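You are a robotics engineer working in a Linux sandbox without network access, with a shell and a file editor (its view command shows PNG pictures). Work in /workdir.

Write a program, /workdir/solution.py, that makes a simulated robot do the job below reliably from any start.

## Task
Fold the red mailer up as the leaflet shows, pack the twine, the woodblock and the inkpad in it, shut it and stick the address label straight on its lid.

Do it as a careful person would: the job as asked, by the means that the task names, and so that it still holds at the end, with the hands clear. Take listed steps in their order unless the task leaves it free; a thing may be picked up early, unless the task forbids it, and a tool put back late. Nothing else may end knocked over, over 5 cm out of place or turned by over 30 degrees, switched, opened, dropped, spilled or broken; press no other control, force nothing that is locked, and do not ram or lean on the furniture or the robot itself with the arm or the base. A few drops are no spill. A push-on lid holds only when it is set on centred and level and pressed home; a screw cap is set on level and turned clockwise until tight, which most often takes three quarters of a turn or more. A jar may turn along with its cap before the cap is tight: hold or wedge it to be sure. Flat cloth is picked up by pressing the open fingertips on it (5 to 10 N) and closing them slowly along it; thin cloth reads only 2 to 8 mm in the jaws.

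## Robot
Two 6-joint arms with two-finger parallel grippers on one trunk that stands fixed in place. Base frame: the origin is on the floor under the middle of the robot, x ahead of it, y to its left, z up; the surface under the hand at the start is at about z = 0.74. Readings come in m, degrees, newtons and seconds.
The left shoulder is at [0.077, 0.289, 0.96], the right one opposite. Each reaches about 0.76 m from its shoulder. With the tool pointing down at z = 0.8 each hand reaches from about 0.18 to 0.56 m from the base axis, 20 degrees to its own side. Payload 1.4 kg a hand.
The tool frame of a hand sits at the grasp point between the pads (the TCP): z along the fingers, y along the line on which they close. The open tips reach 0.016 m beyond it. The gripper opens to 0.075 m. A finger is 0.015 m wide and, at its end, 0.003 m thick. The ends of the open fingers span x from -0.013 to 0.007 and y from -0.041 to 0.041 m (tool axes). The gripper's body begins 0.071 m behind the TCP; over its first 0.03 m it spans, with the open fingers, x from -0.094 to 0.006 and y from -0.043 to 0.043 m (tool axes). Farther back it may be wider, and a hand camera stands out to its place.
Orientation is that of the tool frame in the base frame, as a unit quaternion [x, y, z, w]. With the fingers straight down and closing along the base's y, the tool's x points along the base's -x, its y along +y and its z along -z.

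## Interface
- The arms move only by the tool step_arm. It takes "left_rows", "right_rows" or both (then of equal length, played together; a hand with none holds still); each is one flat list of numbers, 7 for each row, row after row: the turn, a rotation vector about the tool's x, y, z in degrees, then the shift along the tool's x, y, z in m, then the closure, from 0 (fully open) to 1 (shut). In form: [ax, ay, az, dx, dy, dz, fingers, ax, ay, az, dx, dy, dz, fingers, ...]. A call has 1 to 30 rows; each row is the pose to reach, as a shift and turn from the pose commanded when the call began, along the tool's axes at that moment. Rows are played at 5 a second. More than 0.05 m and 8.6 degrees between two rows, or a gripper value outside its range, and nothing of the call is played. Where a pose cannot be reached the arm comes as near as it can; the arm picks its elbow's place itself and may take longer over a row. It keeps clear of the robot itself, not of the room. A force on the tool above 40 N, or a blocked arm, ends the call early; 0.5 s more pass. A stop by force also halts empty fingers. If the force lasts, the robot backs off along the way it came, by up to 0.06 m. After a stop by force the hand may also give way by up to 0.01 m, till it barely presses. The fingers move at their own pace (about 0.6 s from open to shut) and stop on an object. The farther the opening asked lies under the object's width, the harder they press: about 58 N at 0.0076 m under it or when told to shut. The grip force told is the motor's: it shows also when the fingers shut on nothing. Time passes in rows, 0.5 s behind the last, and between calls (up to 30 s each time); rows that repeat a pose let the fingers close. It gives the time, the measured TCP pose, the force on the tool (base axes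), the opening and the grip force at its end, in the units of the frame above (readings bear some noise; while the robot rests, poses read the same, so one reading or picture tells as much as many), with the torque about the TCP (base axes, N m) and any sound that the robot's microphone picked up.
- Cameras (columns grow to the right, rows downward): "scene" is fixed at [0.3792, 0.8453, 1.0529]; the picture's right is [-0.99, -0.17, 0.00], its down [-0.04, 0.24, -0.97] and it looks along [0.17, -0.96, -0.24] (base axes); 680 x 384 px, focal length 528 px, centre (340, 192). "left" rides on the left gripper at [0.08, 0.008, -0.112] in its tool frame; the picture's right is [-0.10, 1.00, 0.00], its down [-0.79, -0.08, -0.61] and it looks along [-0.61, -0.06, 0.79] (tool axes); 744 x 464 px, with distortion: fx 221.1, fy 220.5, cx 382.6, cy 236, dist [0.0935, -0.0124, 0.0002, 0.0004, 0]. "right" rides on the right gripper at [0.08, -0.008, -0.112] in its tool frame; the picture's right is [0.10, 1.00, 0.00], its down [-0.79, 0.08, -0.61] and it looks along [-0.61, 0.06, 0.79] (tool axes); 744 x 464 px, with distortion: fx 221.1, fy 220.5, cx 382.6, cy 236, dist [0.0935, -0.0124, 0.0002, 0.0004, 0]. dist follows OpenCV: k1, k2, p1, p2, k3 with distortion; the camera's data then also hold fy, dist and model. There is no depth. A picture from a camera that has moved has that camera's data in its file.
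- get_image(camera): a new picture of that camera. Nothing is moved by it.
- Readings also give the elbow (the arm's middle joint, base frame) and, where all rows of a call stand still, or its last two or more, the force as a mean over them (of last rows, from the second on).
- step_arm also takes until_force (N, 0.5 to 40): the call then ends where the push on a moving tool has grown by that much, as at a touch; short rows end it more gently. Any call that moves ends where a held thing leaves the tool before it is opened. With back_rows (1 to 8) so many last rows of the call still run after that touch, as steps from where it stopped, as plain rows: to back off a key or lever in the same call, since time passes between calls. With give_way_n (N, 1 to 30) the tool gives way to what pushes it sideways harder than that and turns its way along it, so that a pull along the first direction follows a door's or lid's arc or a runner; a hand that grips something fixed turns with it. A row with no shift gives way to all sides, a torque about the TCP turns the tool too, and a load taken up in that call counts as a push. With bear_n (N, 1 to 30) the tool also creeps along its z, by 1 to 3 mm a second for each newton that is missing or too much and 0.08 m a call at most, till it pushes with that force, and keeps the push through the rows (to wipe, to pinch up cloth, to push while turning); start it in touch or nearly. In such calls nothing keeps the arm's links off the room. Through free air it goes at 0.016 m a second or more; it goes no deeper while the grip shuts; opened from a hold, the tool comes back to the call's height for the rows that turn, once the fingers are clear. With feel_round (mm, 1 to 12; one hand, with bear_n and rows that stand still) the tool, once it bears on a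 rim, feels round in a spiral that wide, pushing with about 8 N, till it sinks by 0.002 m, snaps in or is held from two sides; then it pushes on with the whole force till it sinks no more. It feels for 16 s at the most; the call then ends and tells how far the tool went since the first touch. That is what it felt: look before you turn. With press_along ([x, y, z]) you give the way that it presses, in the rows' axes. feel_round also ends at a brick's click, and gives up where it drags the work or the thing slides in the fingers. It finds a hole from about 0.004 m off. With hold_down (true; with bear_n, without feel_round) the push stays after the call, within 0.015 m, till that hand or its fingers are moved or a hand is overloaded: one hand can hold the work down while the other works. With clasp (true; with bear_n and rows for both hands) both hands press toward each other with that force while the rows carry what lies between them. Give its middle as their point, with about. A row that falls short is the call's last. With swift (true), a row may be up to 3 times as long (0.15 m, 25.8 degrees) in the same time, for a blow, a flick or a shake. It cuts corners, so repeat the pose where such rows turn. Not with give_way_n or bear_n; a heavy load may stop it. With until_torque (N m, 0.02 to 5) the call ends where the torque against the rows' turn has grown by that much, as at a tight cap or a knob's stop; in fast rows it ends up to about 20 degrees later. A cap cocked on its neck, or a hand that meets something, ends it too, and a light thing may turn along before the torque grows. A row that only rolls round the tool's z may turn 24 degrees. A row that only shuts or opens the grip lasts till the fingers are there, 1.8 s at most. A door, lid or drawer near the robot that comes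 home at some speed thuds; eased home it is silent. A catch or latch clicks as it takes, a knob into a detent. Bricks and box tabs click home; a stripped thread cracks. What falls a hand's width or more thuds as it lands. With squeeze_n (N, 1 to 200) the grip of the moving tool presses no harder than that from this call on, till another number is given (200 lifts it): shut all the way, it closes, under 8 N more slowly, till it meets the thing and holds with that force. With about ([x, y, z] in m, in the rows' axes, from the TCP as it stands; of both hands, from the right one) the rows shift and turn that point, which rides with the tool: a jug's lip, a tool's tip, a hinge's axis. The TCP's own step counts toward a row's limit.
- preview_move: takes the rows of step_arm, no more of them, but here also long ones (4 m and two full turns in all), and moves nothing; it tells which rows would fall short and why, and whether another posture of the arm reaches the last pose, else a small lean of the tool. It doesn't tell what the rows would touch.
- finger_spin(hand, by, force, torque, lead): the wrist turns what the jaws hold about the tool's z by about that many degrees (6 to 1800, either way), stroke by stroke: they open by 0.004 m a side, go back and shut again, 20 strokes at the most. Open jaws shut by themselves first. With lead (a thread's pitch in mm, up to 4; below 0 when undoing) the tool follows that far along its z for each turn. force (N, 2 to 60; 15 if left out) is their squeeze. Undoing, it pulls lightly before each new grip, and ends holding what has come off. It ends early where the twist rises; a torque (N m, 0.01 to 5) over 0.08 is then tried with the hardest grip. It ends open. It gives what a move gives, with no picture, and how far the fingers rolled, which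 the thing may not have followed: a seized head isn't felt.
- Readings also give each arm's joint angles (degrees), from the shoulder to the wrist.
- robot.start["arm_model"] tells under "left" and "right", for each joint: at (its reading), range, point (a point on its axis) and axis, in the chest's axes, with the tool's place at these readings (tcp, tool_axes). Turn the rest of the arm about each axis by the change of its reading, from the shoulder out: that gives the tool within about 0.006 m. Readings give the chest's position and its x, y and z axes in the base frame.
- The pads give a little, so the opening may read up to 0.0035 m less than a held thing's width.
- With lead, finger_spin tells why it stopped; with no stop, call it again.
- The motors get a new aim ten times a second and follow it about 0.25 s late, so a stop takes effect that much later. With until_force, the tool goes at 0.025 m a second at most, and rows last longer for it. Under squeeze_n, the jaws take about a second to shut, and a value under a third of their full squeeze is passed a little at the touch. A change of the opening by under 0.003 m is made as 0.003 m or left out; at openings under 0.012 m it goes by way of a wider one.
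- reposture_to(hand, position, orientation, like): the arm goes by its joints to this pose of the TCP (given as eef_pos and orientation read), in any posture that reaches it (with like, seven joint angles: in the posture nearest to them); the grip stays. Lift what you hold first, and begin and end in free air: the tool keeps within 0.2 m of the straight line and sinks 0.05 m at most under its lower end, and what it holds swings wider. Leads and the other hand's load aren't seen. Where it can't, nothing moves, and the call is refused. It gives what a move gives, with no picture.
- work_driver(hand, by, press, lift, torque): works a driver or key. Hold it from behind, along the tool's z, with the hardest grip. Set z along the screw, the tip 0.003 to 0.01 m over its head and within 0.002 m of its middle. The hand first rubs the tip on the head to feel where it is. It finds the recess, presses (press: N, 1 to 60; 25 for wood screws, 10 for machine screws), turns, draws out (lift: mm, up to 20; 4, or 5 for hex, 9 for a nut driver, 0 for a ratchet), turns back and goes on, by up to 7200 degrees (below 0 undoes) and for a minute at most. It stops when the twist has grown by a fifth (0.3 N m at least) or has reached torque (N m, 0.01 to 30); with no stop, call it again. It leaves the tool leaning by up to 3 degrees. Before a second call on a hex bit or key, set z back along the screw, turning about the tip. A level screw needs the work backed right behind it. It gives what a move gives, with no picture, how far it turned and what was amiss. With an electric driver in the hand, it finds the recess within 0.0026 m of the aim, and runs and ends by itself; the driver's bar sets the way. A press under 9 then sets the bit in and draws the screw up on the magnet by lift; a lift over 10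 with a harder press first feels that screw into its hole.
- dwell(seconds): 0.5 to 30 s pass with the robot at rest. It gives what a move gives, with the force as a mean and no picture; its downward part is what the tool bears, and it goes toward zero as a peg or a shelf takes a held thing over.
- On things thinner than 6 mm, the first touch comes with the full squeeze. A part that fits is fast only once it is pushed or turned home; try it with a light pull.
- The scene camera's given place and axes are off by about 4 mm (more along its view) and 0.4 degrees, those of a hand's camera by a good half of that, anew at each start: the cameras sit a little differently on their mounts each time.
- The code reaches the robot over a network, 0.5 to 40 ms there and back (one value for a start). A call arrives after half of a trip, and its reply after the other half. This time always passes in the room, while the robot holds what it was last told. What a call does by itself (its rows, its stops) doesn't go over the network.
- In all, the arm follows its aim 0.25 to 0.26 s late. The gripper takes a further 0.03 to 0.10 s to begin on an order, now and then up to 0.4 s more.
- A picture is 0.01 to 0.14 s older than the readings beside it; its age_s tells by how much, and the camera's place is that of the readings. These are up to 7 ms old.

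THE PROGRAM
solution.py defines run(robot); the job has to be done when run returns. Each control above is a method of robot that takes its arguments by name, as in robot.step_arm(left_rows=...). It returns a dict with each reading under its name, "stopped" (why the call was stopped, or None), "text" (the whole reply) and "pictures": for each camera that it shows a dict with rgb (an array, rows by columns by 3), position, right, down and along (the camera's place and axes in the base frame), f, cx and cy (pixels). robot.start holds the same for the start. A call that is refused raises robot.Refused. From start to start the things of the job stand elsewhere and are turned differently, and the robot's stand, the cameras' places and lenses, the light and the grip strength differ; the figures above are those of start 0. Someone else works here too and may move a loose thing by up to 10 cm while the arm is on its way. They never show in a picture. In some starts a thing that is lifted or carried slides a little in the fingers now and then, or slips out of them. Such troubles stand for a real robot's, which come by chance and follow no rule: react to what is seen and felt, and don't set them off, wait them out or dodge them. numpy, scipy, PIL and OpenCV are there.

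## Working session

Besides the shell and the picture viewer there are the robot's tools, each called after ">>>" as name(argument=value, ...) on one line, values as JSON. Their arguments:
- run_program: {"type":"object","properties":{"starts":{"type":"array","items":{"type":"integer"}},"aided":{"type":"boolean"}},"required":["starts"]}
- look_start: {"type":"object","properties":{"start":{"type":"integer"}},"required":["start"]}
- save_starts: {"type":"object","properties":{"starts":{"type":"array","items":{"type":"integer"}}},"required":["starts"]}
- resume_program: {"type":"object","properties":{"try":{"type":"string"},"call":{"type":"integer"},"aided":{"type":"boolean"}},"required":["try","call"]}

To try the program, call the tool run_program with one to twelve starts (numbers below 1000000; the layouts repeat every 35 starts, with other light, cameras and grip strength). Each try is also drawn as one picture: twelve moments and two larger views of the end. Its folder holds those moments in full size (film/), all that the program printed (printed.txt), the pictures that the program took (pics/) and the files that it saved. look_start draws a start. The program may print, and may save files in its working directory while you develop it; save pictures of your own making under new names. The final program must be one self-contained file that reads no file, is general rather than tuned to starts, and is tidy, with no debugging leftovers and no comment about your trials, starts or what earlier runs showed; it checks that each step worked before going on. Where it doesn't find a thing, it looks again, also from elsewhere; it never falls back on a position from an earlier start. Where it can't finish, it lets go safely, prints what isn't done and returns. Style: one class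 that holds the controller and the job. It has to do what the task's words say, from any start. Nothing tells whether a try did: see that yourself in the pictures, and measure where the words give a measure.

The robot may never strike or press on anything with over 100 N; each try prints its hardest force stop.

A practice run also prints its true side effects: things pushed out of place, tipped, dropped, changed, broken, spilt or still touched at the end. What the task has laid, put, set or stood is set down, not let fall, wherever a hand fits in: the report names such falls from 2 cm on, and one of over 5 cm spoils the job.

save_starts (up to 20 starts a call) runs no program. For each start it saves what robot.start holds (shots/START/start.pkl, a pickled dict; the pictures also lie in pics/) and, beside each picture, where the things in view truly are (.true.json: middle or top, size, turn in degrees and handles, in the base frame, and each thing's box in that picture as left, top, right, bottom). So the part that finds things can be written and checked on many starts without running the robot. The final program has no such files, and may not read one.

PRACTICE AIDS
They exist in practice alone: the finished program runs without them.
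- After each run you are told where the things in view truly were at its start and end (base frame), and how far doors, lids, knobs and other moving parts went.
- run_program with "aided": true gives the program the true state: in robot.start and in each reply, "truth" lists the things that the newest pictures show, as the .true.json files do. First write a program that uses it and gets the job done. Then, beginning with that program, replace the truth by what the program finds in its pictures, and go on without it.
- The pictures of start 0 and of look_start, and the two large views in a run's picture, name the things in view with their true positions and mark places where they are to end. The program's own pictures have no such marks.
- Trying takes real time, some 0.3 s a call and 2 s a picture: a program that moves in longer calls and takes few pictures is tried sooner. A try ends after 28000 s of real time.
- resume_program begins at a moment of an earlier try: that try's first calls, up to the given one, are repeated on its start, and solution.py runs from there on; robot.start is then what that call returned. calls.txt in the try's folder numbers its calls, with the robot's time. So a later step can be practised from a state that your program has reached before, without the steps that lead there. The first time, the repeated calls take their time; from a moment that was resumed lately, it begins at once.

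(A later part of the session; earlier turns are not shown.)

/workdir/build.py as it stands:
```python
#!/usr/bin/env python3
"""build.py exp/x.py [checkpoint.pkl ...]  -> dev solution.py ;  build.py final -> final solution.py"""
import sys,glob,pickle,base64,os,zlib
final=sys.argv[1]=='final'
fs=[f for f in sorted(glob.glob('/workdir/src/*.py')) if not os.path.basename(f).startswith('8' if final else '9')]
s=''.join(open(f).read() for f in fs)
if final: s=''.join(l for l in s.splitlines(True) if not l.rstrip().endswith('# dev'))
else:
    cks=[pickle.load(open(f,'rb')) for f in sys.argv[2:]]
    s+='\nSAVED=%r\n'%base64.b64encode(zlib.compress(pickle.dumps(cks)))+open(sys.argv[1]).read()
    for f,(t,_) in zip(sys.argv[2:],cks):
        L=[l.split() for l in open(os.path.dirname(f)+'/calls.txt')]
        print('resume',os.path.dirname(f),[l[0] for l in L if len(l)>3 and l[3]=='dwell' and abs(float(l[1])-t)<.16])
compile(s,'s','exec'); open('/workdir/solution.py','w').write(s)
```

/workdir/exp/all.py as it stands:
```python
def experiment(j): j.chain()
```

```bash
cd /workdir && cat src/20_survey.py src/25_goods.py src/70_work.py src/80_dev.py
```

```text
    # ------------------------------------------------------------------ finding things

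    def watch(self, hand, spot, distance=0.15):
        """Take a picture of a spot with a hand's camera, from where the mailer does not hide it."""
        tips = [pose(spot, hand_axes(heading, lean)) @ pose([-0.02, 0, -distance])
                for heading in range(-150, 151, 30) for lean in (-15, 0, 20, 40, 55)]
        frames, now = panel_frames(self.box(), self.angles()), inv(self.tip(hand))
        eyes = [apply(tip, camera_mount(hand)[:3, 3] - TIP) for tip in tips]
        patch = ground_grid(spot, 0.025, 0.025, spot[2])
        cost = [0.00004 * np.linalg.norm(turn_of(now @ tip)) - 0.02 * unit(eye - spot)[2]
                + 0.05 * (first_hit(frames, eye, patch)[1] < 0.9).mean() for tip, eye in zip(tips, eyes)]
        self.go(hand, tips[np.argmax(self.ease(hand, tips, OPEN).clip(None, 0.02) * 3 - cost)], OPEN)
        return self.view(hand)

    def flat_panels(self):
        return [name for name in PANELS if all(abs(self.angles()[crease]) < 3 for crease in lineage(name))]

    def level(self, place):
        """The height of what a thing at a place lies on."""
        local = apply(inv(self.box()), [*place[:2], TABLE])
        return TABLE + CARD * any(beyond_outline(PANELS[name][3], local) < 0 for name in self.flat_panels())

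    def spot(self, view, name, centre, half):
        """A thing's likeness and place in a picture. The likeness is 0 off the table, or if another thing fits better."""
        likeness, place = find_thing(view, name, np.array(centre), half, self.level(centre))
        self.seen(name, likeness, place)  # dev
        rivals = [find_thing(view, other, place, 0.012)[0] for other in GOODS if other != name]
        return likeness * (map_value(self.map["edge"], place) > -0.06 and likeness > max(rivals)), place

    def locate(self, name):
        """Look for a thing where it was last seen, and then all over its side of the table."""
        hand, z = LEFT if name in GOODS else RIGHT, TABLE + THINGS[name][0]
        spots = [(0.45, -0.38), (0.28, -0.5), (0.6, -0.4), (0.12, -0.62)]
        if name in GOODS:
            spots = [self.box()[:2, 3], (0.45, 0.2), (0.3, 0.15), (0.62, 0.2), (0.3, -0.05), (0.58, 0.0)]
        for spot in [self.things[name][:2], *spots]:
            for distance, half in ((0.16, 0.17), (0.12, 0.06)):
                try:
                    likeness, place = self.spot(self.watch(hand, [*spot, z], distance), name, spot, half)
                except Trouble:
                    break
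                if likeness < 0.6:
                    break
                if np.linalg.norm(place[:2] - spot) < 0.04 and likeness > 0.72:
                    self.things[name] = place
                    return
                spot = place[:2]
        raise Trouble(f"the {name} is not to be seen")

    def survey(self):
        """Find the blank, gauge both arms against its outline, and map the table with what lies on it."""
        views = [self.view(camera, picture) for camera, picture in self.robot.start["pictures"].items()]
        self.box_moved(15, 5, (0.42, 0, 0))
        self.park(*HANDS)
        views += [self.view(camera) for camera in (*HANDS, "scene")]
        share, place = find_blank(views[-3:])
        if share < 0.4:
            views = [self.watch(hand, [0.42, 0.1 * SIDE[hand], TABLE], 0.22) for hand in HANDS]
            share, place = find_blank(views)
        if share < 0.4:
            raise Trouble("the flat mailer is not to be seen")
        self.box_moved(15, 5, place)
        self.fit(views[-3:], 32)
        middle = np.array([0.385, np.clip(place[1], -0.08, 0.06), TABLE])
        for hand in HANDS:
            for x, y, z, heading, lean, tilt in GAUGING:
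                side = SIDE[hand]
                self.move(hand, pose(middle + [x, side * y, z], hand_axes(side * heading, lean, side * tilt)), None)
                views.append(self.view(hand))
                self.fit(views[-1:], 20)
            self.park(hand)
        self.say('gauged')  # dev
        for view in views:
            view["pose"] = self.camera_pose(view, self.x)
        for name, centre in (*((name, (0.47, 0.15)) for name in GOODS), ("label", (0.38, -0.42))):
            finds = [find_thing(view, name, np.array(centre), 0.33) for view in views[:6]
                     if view["camera"] != (RIGHT if name in GOODS else LEFT)]
            support = [sum(max(likeness - 0.5, 0) for likeness, other in finds if np.hypot(*(other - place)[:2]) < 0.025)
                       for _, place in finds]
            self.things[name] = finds[np.argmax(support)][1]
            self.seen(name, max(support), self.things[name])  # dev
            if max(support) < 0.55:
                self.locate(name)
        feeder = placed(self.things["label"], TABLE + 0.0375) @ pose([0, 0.031, 0])
        self.blocks["feeder"] = feeder, np.array([0.06, 0.072, 0.038])
        known = (blank_gap(self.box(), MAP) < 0.02) | (np.linalg.norm(MAP - feeder[:3, 3], axis=-1) < 0.15)
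        for name in GOODS:
            known |= np.linalg.norm(MAP[..., :2] - self.things[name][:2], axis=-1) < 0.05
        self.map = map_table(views, np.array([self.box()[:2, 3], *(self.things[name][:2] for name in GOODS)]), known)
        self.show_map(views)  # dev

    # ------------------------------------------------------------------ handling the goods

    def hold(self, place, turn, lean):
        """The fingertip pose that holds one of the goods at a place."""
        return placed(place, self.level(place) + 0.01) @ pose(R=hand_axes(turn, lean)) @ pose([0.002, 0, 0.005])

    def best_hold(self, name, place, lean, turns, spare):
        """The room that the best way to hold a thing at a place leaves, and its turn."""
        gap, tips = GOODS[name][0] + spare, [self.hold(place, turn, lean) for turn in turns]
        room = np.minimum(self.ease(LEFT, tips, gap, (name, "table", *self.flat_panels())),
                          self.ease(LEFT, [raised(tip, 0.04) for tip in tips], gap, (name, "table")))
        return room.max(), turns[room.argmax()]

    def best_transfer(self, name, goal, headings):
        """The room that the best way to take a thing to a place leaves, with its turn, lean and last heading."""
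        ways = []
        for lean in (20, 14, 26, 6, 34):
            first, turn = self.best_hold(name, self.things[name], lean, GOODS[name][1], self.spare(name))
            last, heading = self.best_hold(name, goal, lean, headings, 0.007)
            ways.append((min(first, 0.012) + min(last, 0.012), first, turn, lean, heading))
        return max(ways, key=lambda way: way[0])[1:]

    def in_mailer(self, name, half=(0.088, 0.057)):
        local = apply(inv(self.box()), placed(self.things[name])[:3, 3])
        return bool(self.seated) and (np.abs(local[:2]) < half).all()

    def spare(self, name):
        """How much wider than a thing the fingers open to pick it up."""
        return 0.012 if self.in_mailer(name) else 0.026

    def drag(self, name, toward):
        """Bear on a thing that cannot be gripped where it lies and draw it toward a spot."""
        spot = placed(self.things[name], self.level(self.things[name]) + 0.018)[:3, 3]
        way = np.array([*(toward[:2] - spot[:2]), 0])
        way, far = unit(way), min(np.linalg.norm(way), 0.07)
        tips = [pose(spot + 0.004 * way, hand_axes(heading, lean, tilt))
                for heading in range(-150, 151, 30) for tilt in (-50, -25, 0, 25, 50) for lean in (-15, 5, 20)]
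        ease = {hand: np.minimum(*(self.ease(hand, [pose(part * far * way) @ tip for tip in tips], 0,
                                             (*GOODS, "table", "arm", *self.flat_panels())) for part in (0, 1.1)))
                for hand in HANDS}
        hand = max(HANDS, key=lambda hand: ease[hand].max())
        tip = tips[np.argmax(ease[hand].clip(None, 0.03) - [0.02 * tip[2, 2] for tip in tips])]
        self.park(OTHER[hand])
        self.press(hand, tip, 5)
        self.move(hand, self.pushing(hand, pose(far * way) @ tip, 2 * way - 5 * UP), speed=0.05)
        self.lift(hand, height=0.05)
        self.things[name][:2] += far * way[:2]
        self.park(RIGHT)

    def pick_up(self, name, turn, lean):
        """Grip a thing, after a last look from just above it, and lift it. Returns whether it is in the hand."""
        width, turns, _ = GOODS[name]
        self.go(LEFT, raised(self.hold(self.things[name], turn, lean), 0.05), width + self.spare(name))
        if not self.in_mailer(name):
            likeness, place = self.spot(self.view(LEFT), name, self.things[name], 0.03)
            change = wrap(place[2] - self.things[name][2], turns[1]) * (name != "twine")
            if likeness < 0.62 or abs(change) > 25:
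                return False
            self.things[name] = np.array([*place[:2], self.things[name][2] + change])
        tip = self.hold(self.things[name], turn, lean)
        self.move(LEFT, raised(tip, 0.025), raised(tip, 0.004), speed=0.1)
        self.settle(LEFT, tip)
        self.fingers(LEFT, width - 0.011)
        self.say('gripped', hands=[LEFT])  # dev
        self.move(LEFT, raised(tip, 0.035), speed=0.1, carrying=True)
        self.say('lifted', hands=[LEFT])  # dev
        return self.holds(name)

    def holds(self, name):
        return abs(self.now["left_finger_gap"] - GOODS[name][0]) < 0.008 and self.now["left_grip_force"] > 8

    def put_down(self, name, tip):
        """Lower a thing to a pose and let go of it. Returns whether it was held all the way."""
        for height in (0.024, 0.008):
            if self.move(LEFT, self.ahead(LEFT, raised(tip, height)), speed=0.08, carrying=True) and height > 0.02:
                self.settle(LEFT, raised(tip, height))
        self.move(LEFT, self.ahead(LEFT, raised(tip, -0.002)), speed=0.04)
        held = self.holds(name)
        self.say('down', hands=[LEFT])  # dev
        self.move(LEFT, (None, GOODS[name][0] + 0.007), None, raised(self.aim(LEFT), 0.06), speed=0.12)
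        return held

    def transfer(self, name, turn, lean, goal):
        """Take a thing to a new place. goal: gives the fingertips' pose there from the present estimate."""
        height = 0.07 if self.seated and not self.in_mailer(name) else 0.035
        held = self.pick_up(name, turn, lean)
        if held:
            way = self.route(LEFT, raised(goal(), height), GOODS[name][0], but=[name], load=(-0.012, 0.028))
            held = self.move(LEFT, *way, speed=0.2, carrying=True) or self.holds(name)
        if held:
            if self.seated:
                self.recheck(mm=2)
            self.move(LEFT, raised(goal(), height), carrying=True)
            held = self.put_down(name, goal())
        else:
            self.say('lost', hands=[LEFT])  # dev
            self.let_go(LEFT, GOODS[name][0] + 0.012, 0.02)
        self.things[name][:2] = self.tip(LEFT)[:2, 3]
        return held

    def set_aside(self, name, room):
        """Move a thing to a handy spot. room: for each map cell, how far it is from where the thing must not be."""
        for other in GOODS:
            if other != name:
                room = np.minimum(room, np.linalg.norm(MAP[..., :2] - self.things[other][:2], axis=-1) - 0.035)
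        reach = np.linalg.norm(MAP - arm_base(LEFT) * [1, 1, 0] - TABLE * UP, axis=-1)
        room = np.min([room, self.map["edge"] + 0.02, self.map["low"] - 0.03, MAP[..., 0] - 0.19, 0.68 - reach,
                       MAP[..., 1] + 0.1], axis=0)
        for _ in range(7):
            self.locate(name)
            merit = room.clip(None, 0.052) - 0.03 * np.linalg.norm(MAP[..., :2] - self.things[name][:2], axis=-1)
            spot = MAP[np.unravel_index((merit - 0.15 * (np.abs(reach - 0.38) - 0.1).clip(0)).argmax(), merit.shape)]
            goal = (*spot[:2], 0)
            ease, turn, lean, heading = self.best_transfer(name, goal, range(-90, 91, 30))
            self.note('aside', name, spot[:2] * 1000, 'room %.3f ease %.3f' % (map_value(room, spot), ease), turn, lean, heading)  # dev
            if ease < 0.004:
                self.drag(name, np.array([0.4, 0.22]))
            elif self.transfer(name, turn, lean, lambda: self.hold(goal, heading, lean)):
                self.things[name][2] = heading - turn
                return
        raise Trouble(f"the {name} could not be moved")

    def pack(self, name):
        def slot():
            return place_of(self.box() @ pose(np.divide([*GOODS[name][2], 0], 1000)))

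        self.park(RIGHT)
        set_down = False
        for attempt in range(8):
            self.locate(name)
            self.recheck()
            ease, turn, lean, _ = self.best_transfer(name, slot(), [90])
            self.note('pack', name, 'ease %.3f' % ease, turn, lean)  # dev
            clear_of_flaps = self.in_mailer(name, np.array([0.072, 0.055]) - GOODS[name][0] / 2)
            if clear_of_flaps and (set_down or ease < 0 or attempt > 4):
                return
            set_down = False
            if ease > (0 if self.in_mailer(name) else 0.004):
                set_down = self.transfer(name, turn, lean, lambda: self.hold(slot(), 90, lean))
            elif self.in_mailer(name):
                self.drag(name, slot())
            else:
                beside = apply(inv(self.box()), MAP)
                self.set_aside(name, np.maximum(np.abs(beside[..., 0]) - 0.13, -beside[..., 1] - 0.1))
        raise Trouble(f"the {name} could not be packed")

    # ------------------------------------------------------------------ the job

    def steps(self):
        return [("find the things", self.survey),
                ("lay the blank ready", self.lay_ready),
                ("raise the front wall", self.raise_front),
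                ("raise the back wall", self.raise_back),
                ("square both walls", self.square_walls),
                ("fold the right side", self.fold_right),
                ("fold the left side", self.fold_left),
                *[(f"pack the {name}", lambda name=name: self.pack(name)) for name in GOODS],
                ("fold the wings", self.fold_wings),
                ("shut the lid", self.tuck_in),
                ("stick the label on", self.stick_label)]

    def clear_hands(self):
        for hand in HANDS:
            try:
                self.let_go(hand, max(self.now[f"{hand}_finger_gap"] + 0.01, 0.02), 0.03)
                self.park(hand)
            except (Trouble, self.robot.Refused) as trouble:
                print(f"The {hand} hand stays where it is: {trouble}.")

    def work(self):
        steps = self.steps()
        for index, (_, step) in enumerate(steps):
            try:
                step()
            except (Trouble, self.robot.Refused) as trouble:
                print(f"Stopped, as {trouble}. Not done: {', '.join(name for name, _ in steps[index:])}.")
                break
        self.clear_hands()

import pickle, base64, time, traceback, sys, io, zlib
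np.set_printoptions(precision=0, suppress=True, linewidth=220, formatter={'float':lambda v:'%.0f'%v})
TRUE_NAME={'front':'front wall','back':'back wall','lid':'lid','tuck':'tuck flap'}
for _s in ('left','right'):
    TRUE_NAME.update({f'{_s} {a}':f'{_s} {b}' for a,b in {'front ear':'front ear','back ear':'back ear','outer':'outer wall','top':'wall top','inner':'inner wall','wing':'lid wing'}.items()})
SHORT={n:(n if ' ' not in n else n[0].upper()+n.split(' ',1)[1].replace('front ear','fe').replace('back ear','be')) for n in TRUE_NAME}
def draw_model(view, frames, sc=1):
    im=np.ascontiguousarray(view['rgb'].clip(0,255).astype(np.uint8)[:,:,::-1])
    if sc!=1: im=cv2.resize(im,None,fx=sc,fy=sc,interpolation=cv2.INTER_CUBIC)
    P=np.array([apply(frames[n],p) for n,p in zip(EDGE_PANEL,EDGE_POINT)])
    vis=first_hit(frames,view['pose'][:3,3],P)[1]>0.97
    for u in project(view,P[vis]):
        if np.isfinite(u).all() and abs(u).max()<3000: cv2.circle(im,tuple((((u+.5)*sc-.5)*16).astype(int)),12,(255,255,0),-1,cv2.LINE_AA,4)
    return im
def where(n=2): return '<'.join(f.name for f in traceback.extract_stack()[::-1] if f.name not in ('where','move','play','step_arm','call','look','recheck','<lambda>','fingers','go'))[:22]
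class Tap:
    def __init__(s,robot,j): s.r=robot; s.j=j; s.start=robot.start; s.Refused=robot.Refused
    def __getattr__(s,name):
        def call(**k):
            o=getattr(s.r,name)(**k); j=s.j
            if name!='get_image': j.T={}
            j.T.update({t['name']:t for t in o.get('truth',[])}); j.TT.update(j.T)
            if name!='get_image':
                extra=[l for l in o['text'].split('\n') if not l.startswith(('left_','right_','chest','time_s')) and 'joints allow' not in l and 'so far' not in l and 'mean' not in l]
                if extra: print('   !![%.0f]'%o['time_s'],' / '.join(extra).replace('the commanded pose is now the measured one','').replace('approached as far as the arm can','').replace('(the readings are from after the stop)','')[:200],where())
            return o
        return call
class Dev(Job):
    warn=False; n=0; stage=0; lastb=None
    def true_angles(self): return {n:self.T['red mailer '+t]['now'] for n,t in TRUE_NAME.items() if 'red mailer '+t in self.T}
    def note(self,*a): print('[%.0f]'%self.now['time_s'],*a)
    def seen(self,name,like,place):
        t=self.TT.get('address label' if name=='label' else name)
        e='' if not t else 'err %s %.0f z%.0f tilt%s'%(1000*(place[:2]-t['centre'][:2]),wrap(place[2]-t['yaw'],{'twine':1,'inkpad':90,'woodblock':180}.get(name,360)),1000*t['centre'][2],t['tilt'])
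        self.note(' seen',name,'%.2f'%like,1000*place[:2],e)
    def view(self,camera,picture=None):
        v=super().view(camera,picture); self.n+=1; v['n']=self.n
        VIEWS.append({k:a for k,a in v.items() if k not in('rgb','straight','robot')}|{'jpg':cv2.imencode('.jpg',v['rgb'][:,:,::-1].clip(0,255).astype(np.uint8),[1,95])[1],'t':self.now['time_s'],'T':dict(self.T)})
        return v
    def look(self,*c,scan=()):
        x0,c0=self.x.copy(),self.cov.copy()
        V=super().look(*c,scan=scan); m=self.T.get('red mailer'); A=self.true_angles(); e=self.angles()
        LOOKS.append(dict(n=[v['n'] for v in V],x0=x0,cov0=c0,x=self.x.copy(),scan=scan,T=dict(self.T),t=self.now['time_s'],where=where()))
        d=m and (place_of(self.box())-[*m['centre'][:2],m['yaw']])*[1000,1000,1]
        bad=' '.join('%s %.0f/%.0f'%(SHORT[n],e[n],a) for n,a in A.items() if abs(e[n]-a)>8 and 'top' not in n and 'inner' not in n or n in [s[0] for s in scan])
        if bad or m and (max(abs(d[:2]))>7 or abs(wrap(d[2]))>2): self.note(' look#%d'%V[0]['n'],where(),'err',d,bad)
        return V
    def show_map(self,V):
        O=np.array([sample(v['rgb'],project(v,MAP)) for v in V]); M=self.map
        im=np.take_along_axis(O,((O[...,0]-O[...,2])/(O.sum(-1)+30)*O[...,0]+.05*O[...,0]).argmax(0)[None,...,None],0)[0].clip(0,255).astype(np.uint8)[:,:,::-1].copy()
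        im[abs(M['edge'])<.003]=255,0,0; im[abs(M['low']-.005)<.003]=0,160,0; im[abs(M['tall']+.005)<.003]=255,0,255
        cv2.imwrite('map.jpg',im.transpose(1,0,2)[::-1,::-1])
    def say(self,tag,hands=()):
        ang=self.true_angles(); m=self.T.get('red mailer')
        new={n:a for n,a in ang.items() if abs(a-SHOWN.get(n,0))>1.4}; SHOWN.update(new)
        hs=''.join(' |%s %s F%s g%.1f/%.0f'%(h[0],1000*(inv(self.box())@self.tip(h))[:3,3],np.array(self.now[h+'_contact_force'])@self.box()[:3,:3],1000*self.now[h+'_finger_gap'],self.now[h+'_grip_force']) for h in hands)
        b=m and np.array([1000*m['centre'][0],1000*m['centre'][1],m['yaw'],m['tilt']]); nb=m and (self.lastb is None or abs(b-self.lastb).max()>2.5)
        if nb: self.lastb=b
        self.note(tag+':',' '.join('%s %.0f'%(SHORT[n],a) for n,a in new.items()),'|box %s'%b if nb else '',hs)
    def rows_to(self,h,st,sp):
        try: return super().rows_to(h,st,sp)
        except Trouble:
            T=[x[0] if isinstance(x,tuple) else x for x in st]; T=[arm_angles(h,self.as_read(h,t)) for t in T if t is not None]
            self.note('REACH',h,*min(T,key=lambda e:e[1]),where()); raise
    def save(self,tag):
        d={k:v for k,v in self.__dict__.items() if k not in('robot','now')}
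        self.now=self.robot.dwell(seconds=0.5)
        pickle.dump((self.now['time_s'],d),open(f'ck_{tag}.pkl','wb'))
    def load(self):
        t=self.now['time_s']; tt,d=min(pickle.loads(zlib.decompress(base64.b64decode(SAVED))),key=lambda e:abs(e[0]-t))
        self.__dict__.update(d)
    def chain(self,stop=99):
        for i,(name,step) in enumerate(self.steps()):
            if self.stage<=i<stop:
                self.note('=====',i,name,'real %.0f'%(time.time()-T0)); step(); self.stage=i+1; self.save('%02d'%(i+1))
        if stop==99: self.clear_hands(); self.note('DONE')
def run(robot):
    global T0
    j=Dev(robot); T0=time.time(); j.robot=Tap(robot,j); j.T={t['name']:t for t in robot.start.get('truth',[])}; j.TT=dict(j.T)
    if robot.start['time_s']>0.5: j.load()
    try: experiment(j)
    except Exception as e: j.note('EXC',repr(e),[f'{f.name}: {f.line[:60]}' for f in traceback.extract_tb(e.__traceback__)[1:] if f.name not in ('move','play','rows_to','chain','<dictcomp>')][-3:])
    for c in (*HANDS,'scene'): cv2.imwrite(f'end_{c}.jpg',draw_model(j.view(c),panel_frames(j.box(),j.angles())))
    SHOWN.clear(); j.say('END real %.0f'%(time.time()-T0))
    m=j.TT.get('red mailer')
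    if m: print('  rel',*['%s %s %.0f t%d'%(n[:3],1000*apply(inv(placed([*m['centre'][:2],m['yaw']])),j.TT[n]['centre']),wrap(j.TT[n]['yaw']-m['yaw']),j.TT[n]['tilt']) for n in (*GOODS,'address label') if n in j.TT])
    pickle.dump((VIEWS,LOOKS),open('looks.pkl','wb'))
    sys.stdout=_out; open('log.txt','w').write(_log.getvalue())
SHOWN={};VIEWS=[];LOOKS=[]
_out=sys.stdout;_log=sys.stdout=io.StringIO()
```

```bash
cd /workdir && cat src/50_shut.py && cat tools/dry.py && sed -n 1,200p src/27_site.py | grep -n "def " && grep -n "def " src/30_fold.py && grep -n "GOODS =" -A4 src/*.py
```

```text
    # ------------------------------------------------------------------ shutting

    def at_wing(self, angle, radius, gap, lid, off=4, along=70):
        """Fingertips behind a wing of the lid that is folded by an angle, and their gap."""
        c, s = cos_sin(angle)
        tip = self.at([77 + radius * c + off * s, -radius * s + off * c + gap / 2, along], 0, -60, 0, lid)
        if self.mirror > 0:
            tip[:3, :3] = self.at([0, 0, 0], 180, 60)[:3, :3]
        return tip, gap / 1000

    def at_tuck(self, angle, radius, lid, off=4):
        c, s = cos_sin(angle)
        point = self.at([0, -radius * s + off * c, 110 + radius * c + off * s], frame=lid)[:3, 3]
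        return pose(point, self.at([0, 0, 0], 180, 25, -20)[:3, :3])

    def fold_wings(self):
        """Fold the left wing flat and hold the lid by it, then lower the lid until the box keeps the right wing in."""
        self.mirror = 1
        self.park(LEFT)
        self.grip_lid(RIGHT)
        self.things = {"label": self.things["label"]}
        self.move(RIGHT, self.pushing(RIGHT, self.on_lid(88, 8), -4 * UP), None)
        self.expect("back", 88, 2)
        self.expect("lid", 8, 3)
        self.mirror = -1
        self.go(LEFT, *self.at_wing(0, 36, 0, self.lid(88, 8), 22))
        self.look(*HANDS, "scene")
        lid = self.lid(self.angles()["back"], self.angles()["lid"])
        self.move(LEFT, *[self.at_wing(*station, lid) for station in
                          ((0, 36, 0), (30, 36, 20), (60, 36, 45), (90, 34, 54), (115, 31, 44), (140, 28, 30))], speed=0.08)
        pinch = self.at([55, 0, 74], 0, -60, 0, np.eye(4))
        self.move(LEFT, (lid @ pinch, 0.012), None, speed=0.05)
        self.fingers(LEFT, 0)
        self.say('pinch', hands=[LEFT])  # dev
        self.expect("left wing", 173, 3)
        self.mirror = 1
        self.let_go(RIGHT, 0.04, 0.09)
        self.move(LEFT, self.pushing(LEFT, lid @ pinch, -4 * UP))
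        self.move(RIGHT, self.at_wing(0, 62, 0, lid, 24, 90), self.at_wing(0, 36, 0, lid, 20),
                  *[self.at_wing(angle, radius, 0, lid) for angle, radius in ((0, 36), (30, 36), (60, 34), (85, 30), (102, 28))],
                  speed=0.08)
        self.say('wing', hands=[RIGHT])  # dev
        lids = [self.lid(90, angle) for angle in (20, 32, 44, 55)]
        self.play({LEFT: [self.pushing(LEFT, lid @ pinch, -4 * UP) for lid in lids],
                   RIGHT: [self.at_wing(102, 28, 0, lid) for lid in lids]}, speed=0.06)
        self.say('lowered', hands=HANDS)  # dev
        self.move(RIGHT, self.tip(RIGHT) @ pose([0, 0, -0.04]))
        self.expect("back", 90, 2)
        self.expect("lid", 54, 4)
        self.expect("right wing", 89, 2)
        self.go(RIGHT, self.at_tuck(0, 36, lids[-1], 22))
        self.recheck(("right wing", 40, 90), mm=4)

    def tuck_in(self):
        """Fold the tuck flap, lead it in behind the front wall and press the lid down."""
        lid = self.lid(self.angles()["back"], self.angles()["lid"])
        grip = inv(lid) @ self.tip(LEFT)
        self.note('grip', 1000 * grip[:3, 3], turn_of(inv(pose(R=hand_axes(180, -60))) @ grip))  # dev

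        def held():
            return self.tip(LEFT) @ inv(grip)

        for part in (((0, 39), (25, 39), (50, 38)), ((75, 36), (98, 33), (114, 32))):
            pushes = [(angle, radius, lid[:3, :3] @ [0, *cos_sin(angle)]) for angle, radius in part]
            self.play({LEFT: [self.pushing(LEFT, self.pushing(LEFT, lid @ grip, -4 * UP), 4 * way,
                                           self.at_tuck(angle, 35, lid)[:3, 3]) for angle, _, way in pushes],
                       RIGHT: [self.pushing(RIGHT, self.at_tuck(angle, radius, held()), -6 * way)
                               for angle, radius, way in pushes]}, speed=0.06)
        for _ in range(2):
            self.move(RIGHT, self.ahead(RIGHT, self.at_tuck(114, 32, held())))
        self.say('tuck', hands=HANDS)  # dev
        for angle in (9, 6, 5):
            lower = held() @ pose(R=rot("x", angle))
            self.play({LEFT: [lower @ inv(held()) @ self.aim(LEFT)],
                       RIGHT: [self.ahead(RIGHT, self.at_tuck(114, 32, lower))]}, speed=0.04)
            self.say('lower')  # dev
        self.move(RIGHT, *[pose(self.way([0, -0.025, z])) @ self.tip(RIGHT) for z in (0.015, 0.05)])
        self.expect("lid", 72, 3)
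        self.expect("tuck", 100, 4)
        self.go(RIGHT, self.at([86, -10, 120], 180, 25))
        self.recheck(mm=6)
        wall = self.at([86, -10, 60], 180, 25)
        self.press(RIGHT, wall, 15)
        self.move(LEFT, (self.tip(LEFT), 0.012), None, self.tip(LEFT) @ pose([0, 0, -0.06]), speed=0.06)
        self.say('out')  # dev

        def on_top(angle, off=0):
            return pose(self.at([20, 2 + off, 92], frame=self.lid(90, angle))[:3, 3], wall[:3, :3])

        self.move(RIGHT, raised(wall, 0.09), on_top(55, 20))
        self.move(RIGHT, on_top(72), on_top(80), on_top(90), self.pushing(RIGHT, on_top(91), -4 * UP), speed=0.05)
        self.wait(4)
        self.say('pressed', hands=[RIGHT])  # dev
        self.move(RIGHT, on_top(90, 60), speed=0.08)
        for crease, angle, spread in (("lid", 90, 3), ("tuck", 90, 1), ("left wing", 98, 1), ("front", 89, 1)):
            self.expect(crease, angle, spread)
        self.recheck(("lid", 45, 93))

    # ------------------------------------------------------------------ labelling

    def on_label(self, label, y, z, heading, lean, tilt):
        """Fingertips at a point of the label's middle line, pointing along it."""
        return self.at([0, y, z], heading, lean, tilt if heading == 0 else -tilt, label)

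    def label_spot(self, box):
        return box @ pose([0.018, 0, 0.0585])

    def plan_label(self):
        """The hand's pose for taking the label, and a place of the mailer at which that grip can lay it on."""
        label, here = placed(self.things["label"], TABLE + 0.075), place_of(self.box())
        places = [here] + [np.array([x, 0.0, yaw]) for yaw in (-95, -80, -65, -50) for x in (0.44, 0.47)]
        best = -np.inf, None, None
        for heading in (0, 180):
            for lean in range(-60, 41, 10):
                tilts = (45, 38, 30, 22)
                taking = np.min([self.ease(RIGHT, [self.on_label(label, y, z, heading, lean, tilt) for tilt in tilts],
                                           0.03, ("feeder", "arm")) for y, z in ((-32, -3), (-50, 5))], axis=0)
                laying = [min(0.002 * self.margin(RIGHT, tip), block_gap(arm_balls(RIGHT, tip, 0), *TRUNK).min())
                          for tip in (self.on_label(self.label_spot(placed(place)), -40, 6, heading, lean, 40)
                                      for place in places)]
                for tilt, room in zip(tilts, taking):
                    for place, other_room in zip(places, laying):
                        merit = (min(room, other_room, 0.024) - 0.0003 * (45 - tilt) - 0.00012 * abs(lean)
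                                 - 0.006 * (place is not here) - 0.00002 * abs(place[2] - here[2]))
                        if merit > best[0]:
                            best = merit, (heading, lean, tilt), place
        self.note('label plan', best)  # dev
        return best[1:]

    def take_label(self, grip):
        """Pinch the label's free end and peel it off the feeder. Gives the label's frame at the pinch, in the hand."""
        lower = pose([0, 0.008 if grip[0] == 0 else -0.008, 0])
        for _ in range(4):
            label = placed(self.things["label"], TABLE + 0.075)
            self.go(RIGHT, self.on_label(label, -56, 14, *grip), 0.03)
            likeness, place = find_thing(self.view(RIGHT), "label", self.things["label"], 0.03)
            self.seen("label", likeness, place)  # dev
            if likeness < 0.55 or abs(wrap(place[2] - self.things["label"][2])) > 10:
                self.locate("label")
                continue
            label = placed(place, TABLE + 0.075)
            self.move(RIGHT, self.on_label(label, -48, -2, *grip) @ lower, speed=0.06)
            self.settle(RIGHT, self.on_label(label, -48, -2, *grip) @ lower)
            self.move(RIGHT, pose(0.015 * label[:3, 1]) @ self.aim(RIGHT), speed=0.05)
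            self.settle(RIGHT, self.on_label(label, -33, -2, *grip) @ lower)
            self.move(RIGHT, (raised(self.aim(RIGHT) @ inv(lower), 0.005), 0), None, None, None, speed=0.05)
            self.say('pinched', hands=[RIGHT])  # dev
            pinched = inv(label) @ self.tip(RIGHT)
            self.note('pinch', 1000 * pinched[:3, 3])  # dev
            self.move(RIGHT, *[self.on_label(label, y, z, *grip) for y, z in ((-22, 15), (-8, 35), (10, 60), (10, 105))],
                      speed=0.04)
            if find_thing(self.view(RIGHT), "label", place, 0.012)[0] < 0.6:
                return pinched
        raise Trouble("the label would not come off its feeder")

    def stick_label(self):
        self.mirror = 1
        self.park(LEFT)
        self.locate("label")
        grip, place = self.plan_label()
        for _ in range(4):
            if abs(wrap(place_of(self.box())[2] - place[2])) > 5:
                self.slide([blend(self.box(), placed(place, TABLE + CARD / 2), t) for t in np.linspace(0.2, 1, 5)],
                           [(x, y, 60) for x in (-85, 85) for y in (-35, 0, 35)])
        self.park(LEFT)
        pinched = self.take_label(grip)

        def laying(y, z):
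            return self.label_spot(self.box()) @ pose([pinched[0, 3], y / 1000, z / 1000],
                                                      rot("x", 42 - grip[2]) @ pinched[:3, :3])

        self.move(RIGHT, *self.route(RIGHT, laying(0, 102), 0, load=(0.04, 0.05)))
        self.recheck()
        self.move(RIGHT, laying(0, 72), speed=0.1)
        self.settle(RIGHT, laying(0, 72))
        trim = self.aim(RIGHT) @ inv(self.tip(RIGHT))
        self.move(RIGHT, *[trim @ laying(y, z) for y, z in ((-2, 52), (-12, 36), (-20, 20), (-24, 9))], None, speed=0.04)
        self.say('laid', hands=[RIGHT])  # dev
        lower = pose([0, 0.008 if grip[0] == 0 else -0.008, 0])
        self.move(RIGHT, (trim @ laying(-24, 8) @ lower, 0.016), None, None, trim @ laying(-54, 8) @ lower,
                  laying(-58, 50), speed=0.05)
        self.recheck()
        for _ in range(2):
            likeness, place = find_thing(self.watch(LEFT, self.label_spot(self.box())[:3, 3], 0.1), "stuck label",
                                         self.box()[:3, 3], 0.06, TABLE + 0.06)
            self.seen("label", likeness, place)  # dev
            self.park(LEFT)
            if likeness > 0.6:
                break
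        else:
            raise Trouble("the label is not on the lid")
        stuck = placed(place, TABLE + 0.0595)
        turn = self.at([0, 0, 0], 180, 10)[:3, :3]
        dabs = [pose(apply(stuck, [x, y, 0]), turn) for y in (0, 0.027, -0.027) for x in (0, 0.018, -0.018)]
        self.go(RIGHT, raised(dabs[0], 0.015))
        self.move(RIGHT, *[tip for dab in dabs for tip in
                           (raised(dab, 0.012), self.pushing(RIGHT, dab, -4 * UP), None, None, raised(dab, 0.012))])
        self.say('dabbed')  # dev
        self.lift(RIGHT)
        if abs(wrap(place[2] - place_of(self.box())[2], 180)) > 8:
            raise Trouble("the label is stuck on askew")
"""Kinematic dry run of the chain on saved layouts: dry.py first_stage last_stage layouts..."""
import sys,pickle,numpy as np,glob,os,traceback,time,re
sys.path.insert(0,'/workdir'); from tools.lay import layout
src=''.join(open(f).read() for f in sorted(glob.glob('/workdir/src/*.py')) if os.path.basename(f)[0]!='9'); open('/tmp/drysrc%d.py'%os.getpid(),'w').write(src)
exec(compile(src,'/tmp/drysrc%d.py'%os.getpid(),'exec'),globals()); sys.stdout=_out; cv2.setNumThreads(1)
ALL=pickle.load(open('/tmp/all.pkl','rb')); V=os.environ.get('V')
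REC=[];i=0
class R:
    def __init__(s,n): s.start=pickle.load(open(f'/workdir/shots/{n}/start.pkl','rb')); s.t=0
    def step_arm(s,**k):
        s.t+=len(k.get('left_rows') or k.get('right_rows'))/35+.5; return s.dwell(0)
    def dwell(s,seconds): s.t+=seconds; return dict(s.start,time_s=s.t,text='click',**{h+'_finger_gap':max(.008,j.gap[h]) for h in HANDS})
class D(Dev):
    def read(s,h): return s.cmd[h] if hasattr(s,'cmd') else Job.read(s,h)
    def say(s,*a,**k): pass
    seen=save=say
    def note(s,*a):
        if V or a[0]=='REACH' or a[0]=='site' and float(a[2])<.012 or a[0]=='label plan' and a[1][0]<.012: Dev.note(s,*a)
        elif a[0]=='aside': print(a[1][0]+('' if float(a[3].split()[1])>.04 else '(room%s)'%a[3].split()[1])+('' if float(a[3].split()[3])>.004 else '-drag'))
    def view(s,*a): return None
    def look(s,*c,scan=()):
        for c in scan:
            if c in (('front',0,40),('tuck',0,30)): s.expect(c[0],10,1)
        return [None]
    def holds(s,n): return True
    def pushing(s,h,tip,*a):
        T=Job.pushing(s,h,tip,*a); m=s.margin(h,T)
        if m<3: print('   PUSHMARGIN %.0f'%m,h,arm_angles(h,s.as_read(h,T))[0],where())
        return tip
    def play(s,paths,speed=.24,**k):
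        if os.environ.get('REC') and not any(f.name in('go','carry') for f in traceback.extract_stack()):
          for h,st in paths.items():
            for x in st:
                x=x[0] if isinstance(x,tuple) else x
                if x is not None: REC.append((i,h,where(),inv(s.box())@x))
        if V:
          for h,st in paths.items():
            rows=s.rows_to(h,st,speed); B=np.array([arm_balls(h,s.real(h,T),g) for T,g in rows]); B=B[:,B[0,:,3]>.0135]
            near={n:round(1000*g.min()) for n,g in s.gaps(h,B).items() if g.min()<(-.006 if n in PANELS else .002)}
            m=min(arm_angles(h,T)[1] for T,g in rows)
            if near or m<6: print('   CLOSE[%.0f]'%s.now['time_s'],h[0],near,'m%.0f'%m,where())
        return Job.play(s,paths,speed,**k)
def find_thing(v,name,c,half,level=0):
    if name=='stuck label': return 1,place_of(j.label_spot(j.box()))
    return (0 if half<.02 else 1),j.things[name].copy()
a,b=map(int,sys.argv[1:3])
for n in map(int,sys.argv[3:]):
    print('## layout',n); j=D(R(n)); T=layout(n); pl=lambda k:np.array([*T[k]['centre'][:2],T[k]['yaw']])
    j.things={k:pl(k) for k in GOODS}|{'label':pl('address label')}; j.box_moved(1,1,pl('red mailer'))
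    feeder = placed(j.things["label"], TABLE + 0.0375) @ pose([0, 0.031, 0]); j.blocks["feeder"] = feeder, np.array([0.06, 0.072, 0.038])
    known = (blank_gap(j.box(), MAP) < 0.02) | (np.linalg.norm(MAP - feeder[:3, 3], axis=-1) < 0.15)
    for k in GOODS: known |= np.linalg.norm(MAP[..., :2] - j.things[k][:2], axis=-1) < 0.05
    x=j.x; j.x=ALL[n][1]; views=[Job.view(j,c,p) for c,p in j.robot.start['pictures'].items()]; j.x=x
    j.map=map_table(views,np.array([j.box()[:2, 3], *(j.things[k][:2] for k in GOODS)]), known); j.park(*HANDS)
    if os.environ.get('REC'):
        j.sites={k:np.array(v[0]) for k,v in SITES.items()}; j.box_moved(1,1,j.sites['walls'])
        j.things.update(twine=np.array([.585,.335,0]),inkpad=np.array([.5,.32,0]),woodblock=np.array([.6,.26,0]))
    try:
        for i,(name,step) in enumerate(j.steps()):
            if a<=i<=b:
                t0=time.time(); step()
                if V: print('== done',i,name,'cpu %.0f sim %.0f'%(time.time()-t0,j.robot.t))
    except Exception as e: print('EXC',name,repr(e),[f'{f.name}: {f.line[:80 if V else 0]}' for f in traceback.extract_tb(e.__traceback__)[1:] if f.name not in ('move','play','rows_to','<dictcomp>')][-3:])
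if REC: pickle.dump(REC,open('/tmp/rec.pkl','wb'))
4:    def card_room(self, box, outline, shifts=np.zeros((1, 3))):
10:    def site_balls(self, place, poses):
14:    def choose_site(self, usual, poses, outline, supports):
34:    def plan_slide(self, goal):
58:    def slide(self, path, spots):
62:        def bearing(hand, point):
110:    def lies_at(self, place):
114:    def lay_ready(self):
4:    def pry(self, hand, edge, side, lean, dip, bear=18, push=9):
13:        def station(spot, gap, roll, push=0.0, bear=0.0):
35:    def behind(self, wall, x, angle, radius, tilt, off=3):
40:    def recheck(self, *scan, mm=3):
45:    def hold_down(self, hand, *station):
52:    def slip_under(self, hand, x, edge, tilt):
62:    def wall_stroke(self, wall, angles):
69:    def push_wall(self, hand, wall):
80:    def raise_front(self):
111:    def lift_lid(self):
130:    def raise_back(self):
151:    def square_walls(self):
178:    def grip_card(self, hand, where, gap, back):
191:    def grip_front(self, hand):
192:        def where():
198:    def shift(self, hand, site, held):
205:    def stand_by(self, hand):
209:    def fold_ear(self, hand, wall):
229:    def straighten_back(self, hand):
231:        def on_ear(angle, ear):
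242:    def roll_side(self, hand):
246:        def station(x, z, gap, tilt, y=0.0, lean=30.0):
250:        def behind(centre, radius, angle):
273:    def seat(self, hand):
282:    def hold_side(self, hand):
288:    def on_lid(self, back, lid, tilt=0):
292:    def grip_lid(self, hand):
293:        def where():
299:    def fold_side(self, hand, hold):
319:    def fold_right(self):
324:    def fold_left(self):
src/03_things.py:22:GOODS = {
src/03_things.py-23-    "twine": (0.047, range(0, 360, 20), (19, 25)),
src/03_things.py-24-    "woodblock": (0.036, (0, 180), (-30, -3)),
src/03_things.py-25-    "inkpad": (0.034, (0, 90, 180, 270), (23, -22)),
src/03_things.py-26-}
```

```bash
cd /workdir && V=1 timeout 550 python3 tools/dry.py 7 9 25 18 3 2>&1 | tail -50
```

```text
## layout 25
[11] pack twine ease 0.069 80 20
[28] pack twine ease 0.045 0 20
[46] pack twine ease 0.045 0 20
[64] pack twine ease 0.045 0 20
[82] pack twine ease 0.045 0 20
[100] pack twine ease 0.045 0 20
[118] pack twine ease 0.045 0 20
[136] pack twine ease 0.045 0 20
EXC pack the twine Trouble('the twine could not be packed') ['<lambda>: *[(f"pack the {name}", lambda name=name: self.pack(name)) for name in GOODS],', 'pack: raise Trouble(f"the {name} could not be packed")']
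## layout 18
[11] pack twine ease 0.024 300 6
[17] REACH left [44 72 31 80 94 129] -10.8175204920378 rows_to<transfer<pack<
EXC pack the twine Trouble('the left arm cannot reach that far') ['<lambda>: *[(f"pack the {name}", lambda name=name: self.pack(name)) for name in GOODS],', 'pack: set_down = self.transfer(name, turn, lean, lambda: self.hold(slot(), 90, lean))', 'transfer: held = self.move(LEFT, *way, speed=0.2, carrying=True) or self.holds(name)']
## layout 3
[10] pack twine ease 0.039 40 20
[29] pack twine ease 0.045 40 20
[44] pack twine ease 0.045 40 20
[59] pack twine ease 0.045 40 20
[75] pack twine ease 0.045 40 20
[90] pack twine ease 0.045 40 20
[106] pack twine ease 0.045 40 20
[121] pack twine ease 0.045 40 20
EXC pack the twine Trouble('the twine could not be packed') ['<lambda>: *[(f"pack the {name}", lambda name=name: self.pack(name)) for name in GOODS],', 'pack: raise Trouble(f"the {name} could not be packed")']
```

```bash
cd /workdir && python3 build.py exp/all.py runs/054_start18/ck_07.pkl && timeout 500 python3 tools/dry.py 1 12 25 18 3 2>&1 | tail -30
```

```text
resume runs/054_start18 ['301']
## layout 25
t
EXC stick the label on KeyError('twine') ['locate: ', 'spot: ', 'find_thing: ']
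## layout 18
t
w
EXC stick the label on KeyError('twine') ['locate: ', 'spot: ', 'find_thing: ']
## layout 3
w
t
i
EXC stick the label on KeyError('twine') ['locate: ', 'spot: ', 'find_thing: ']
```

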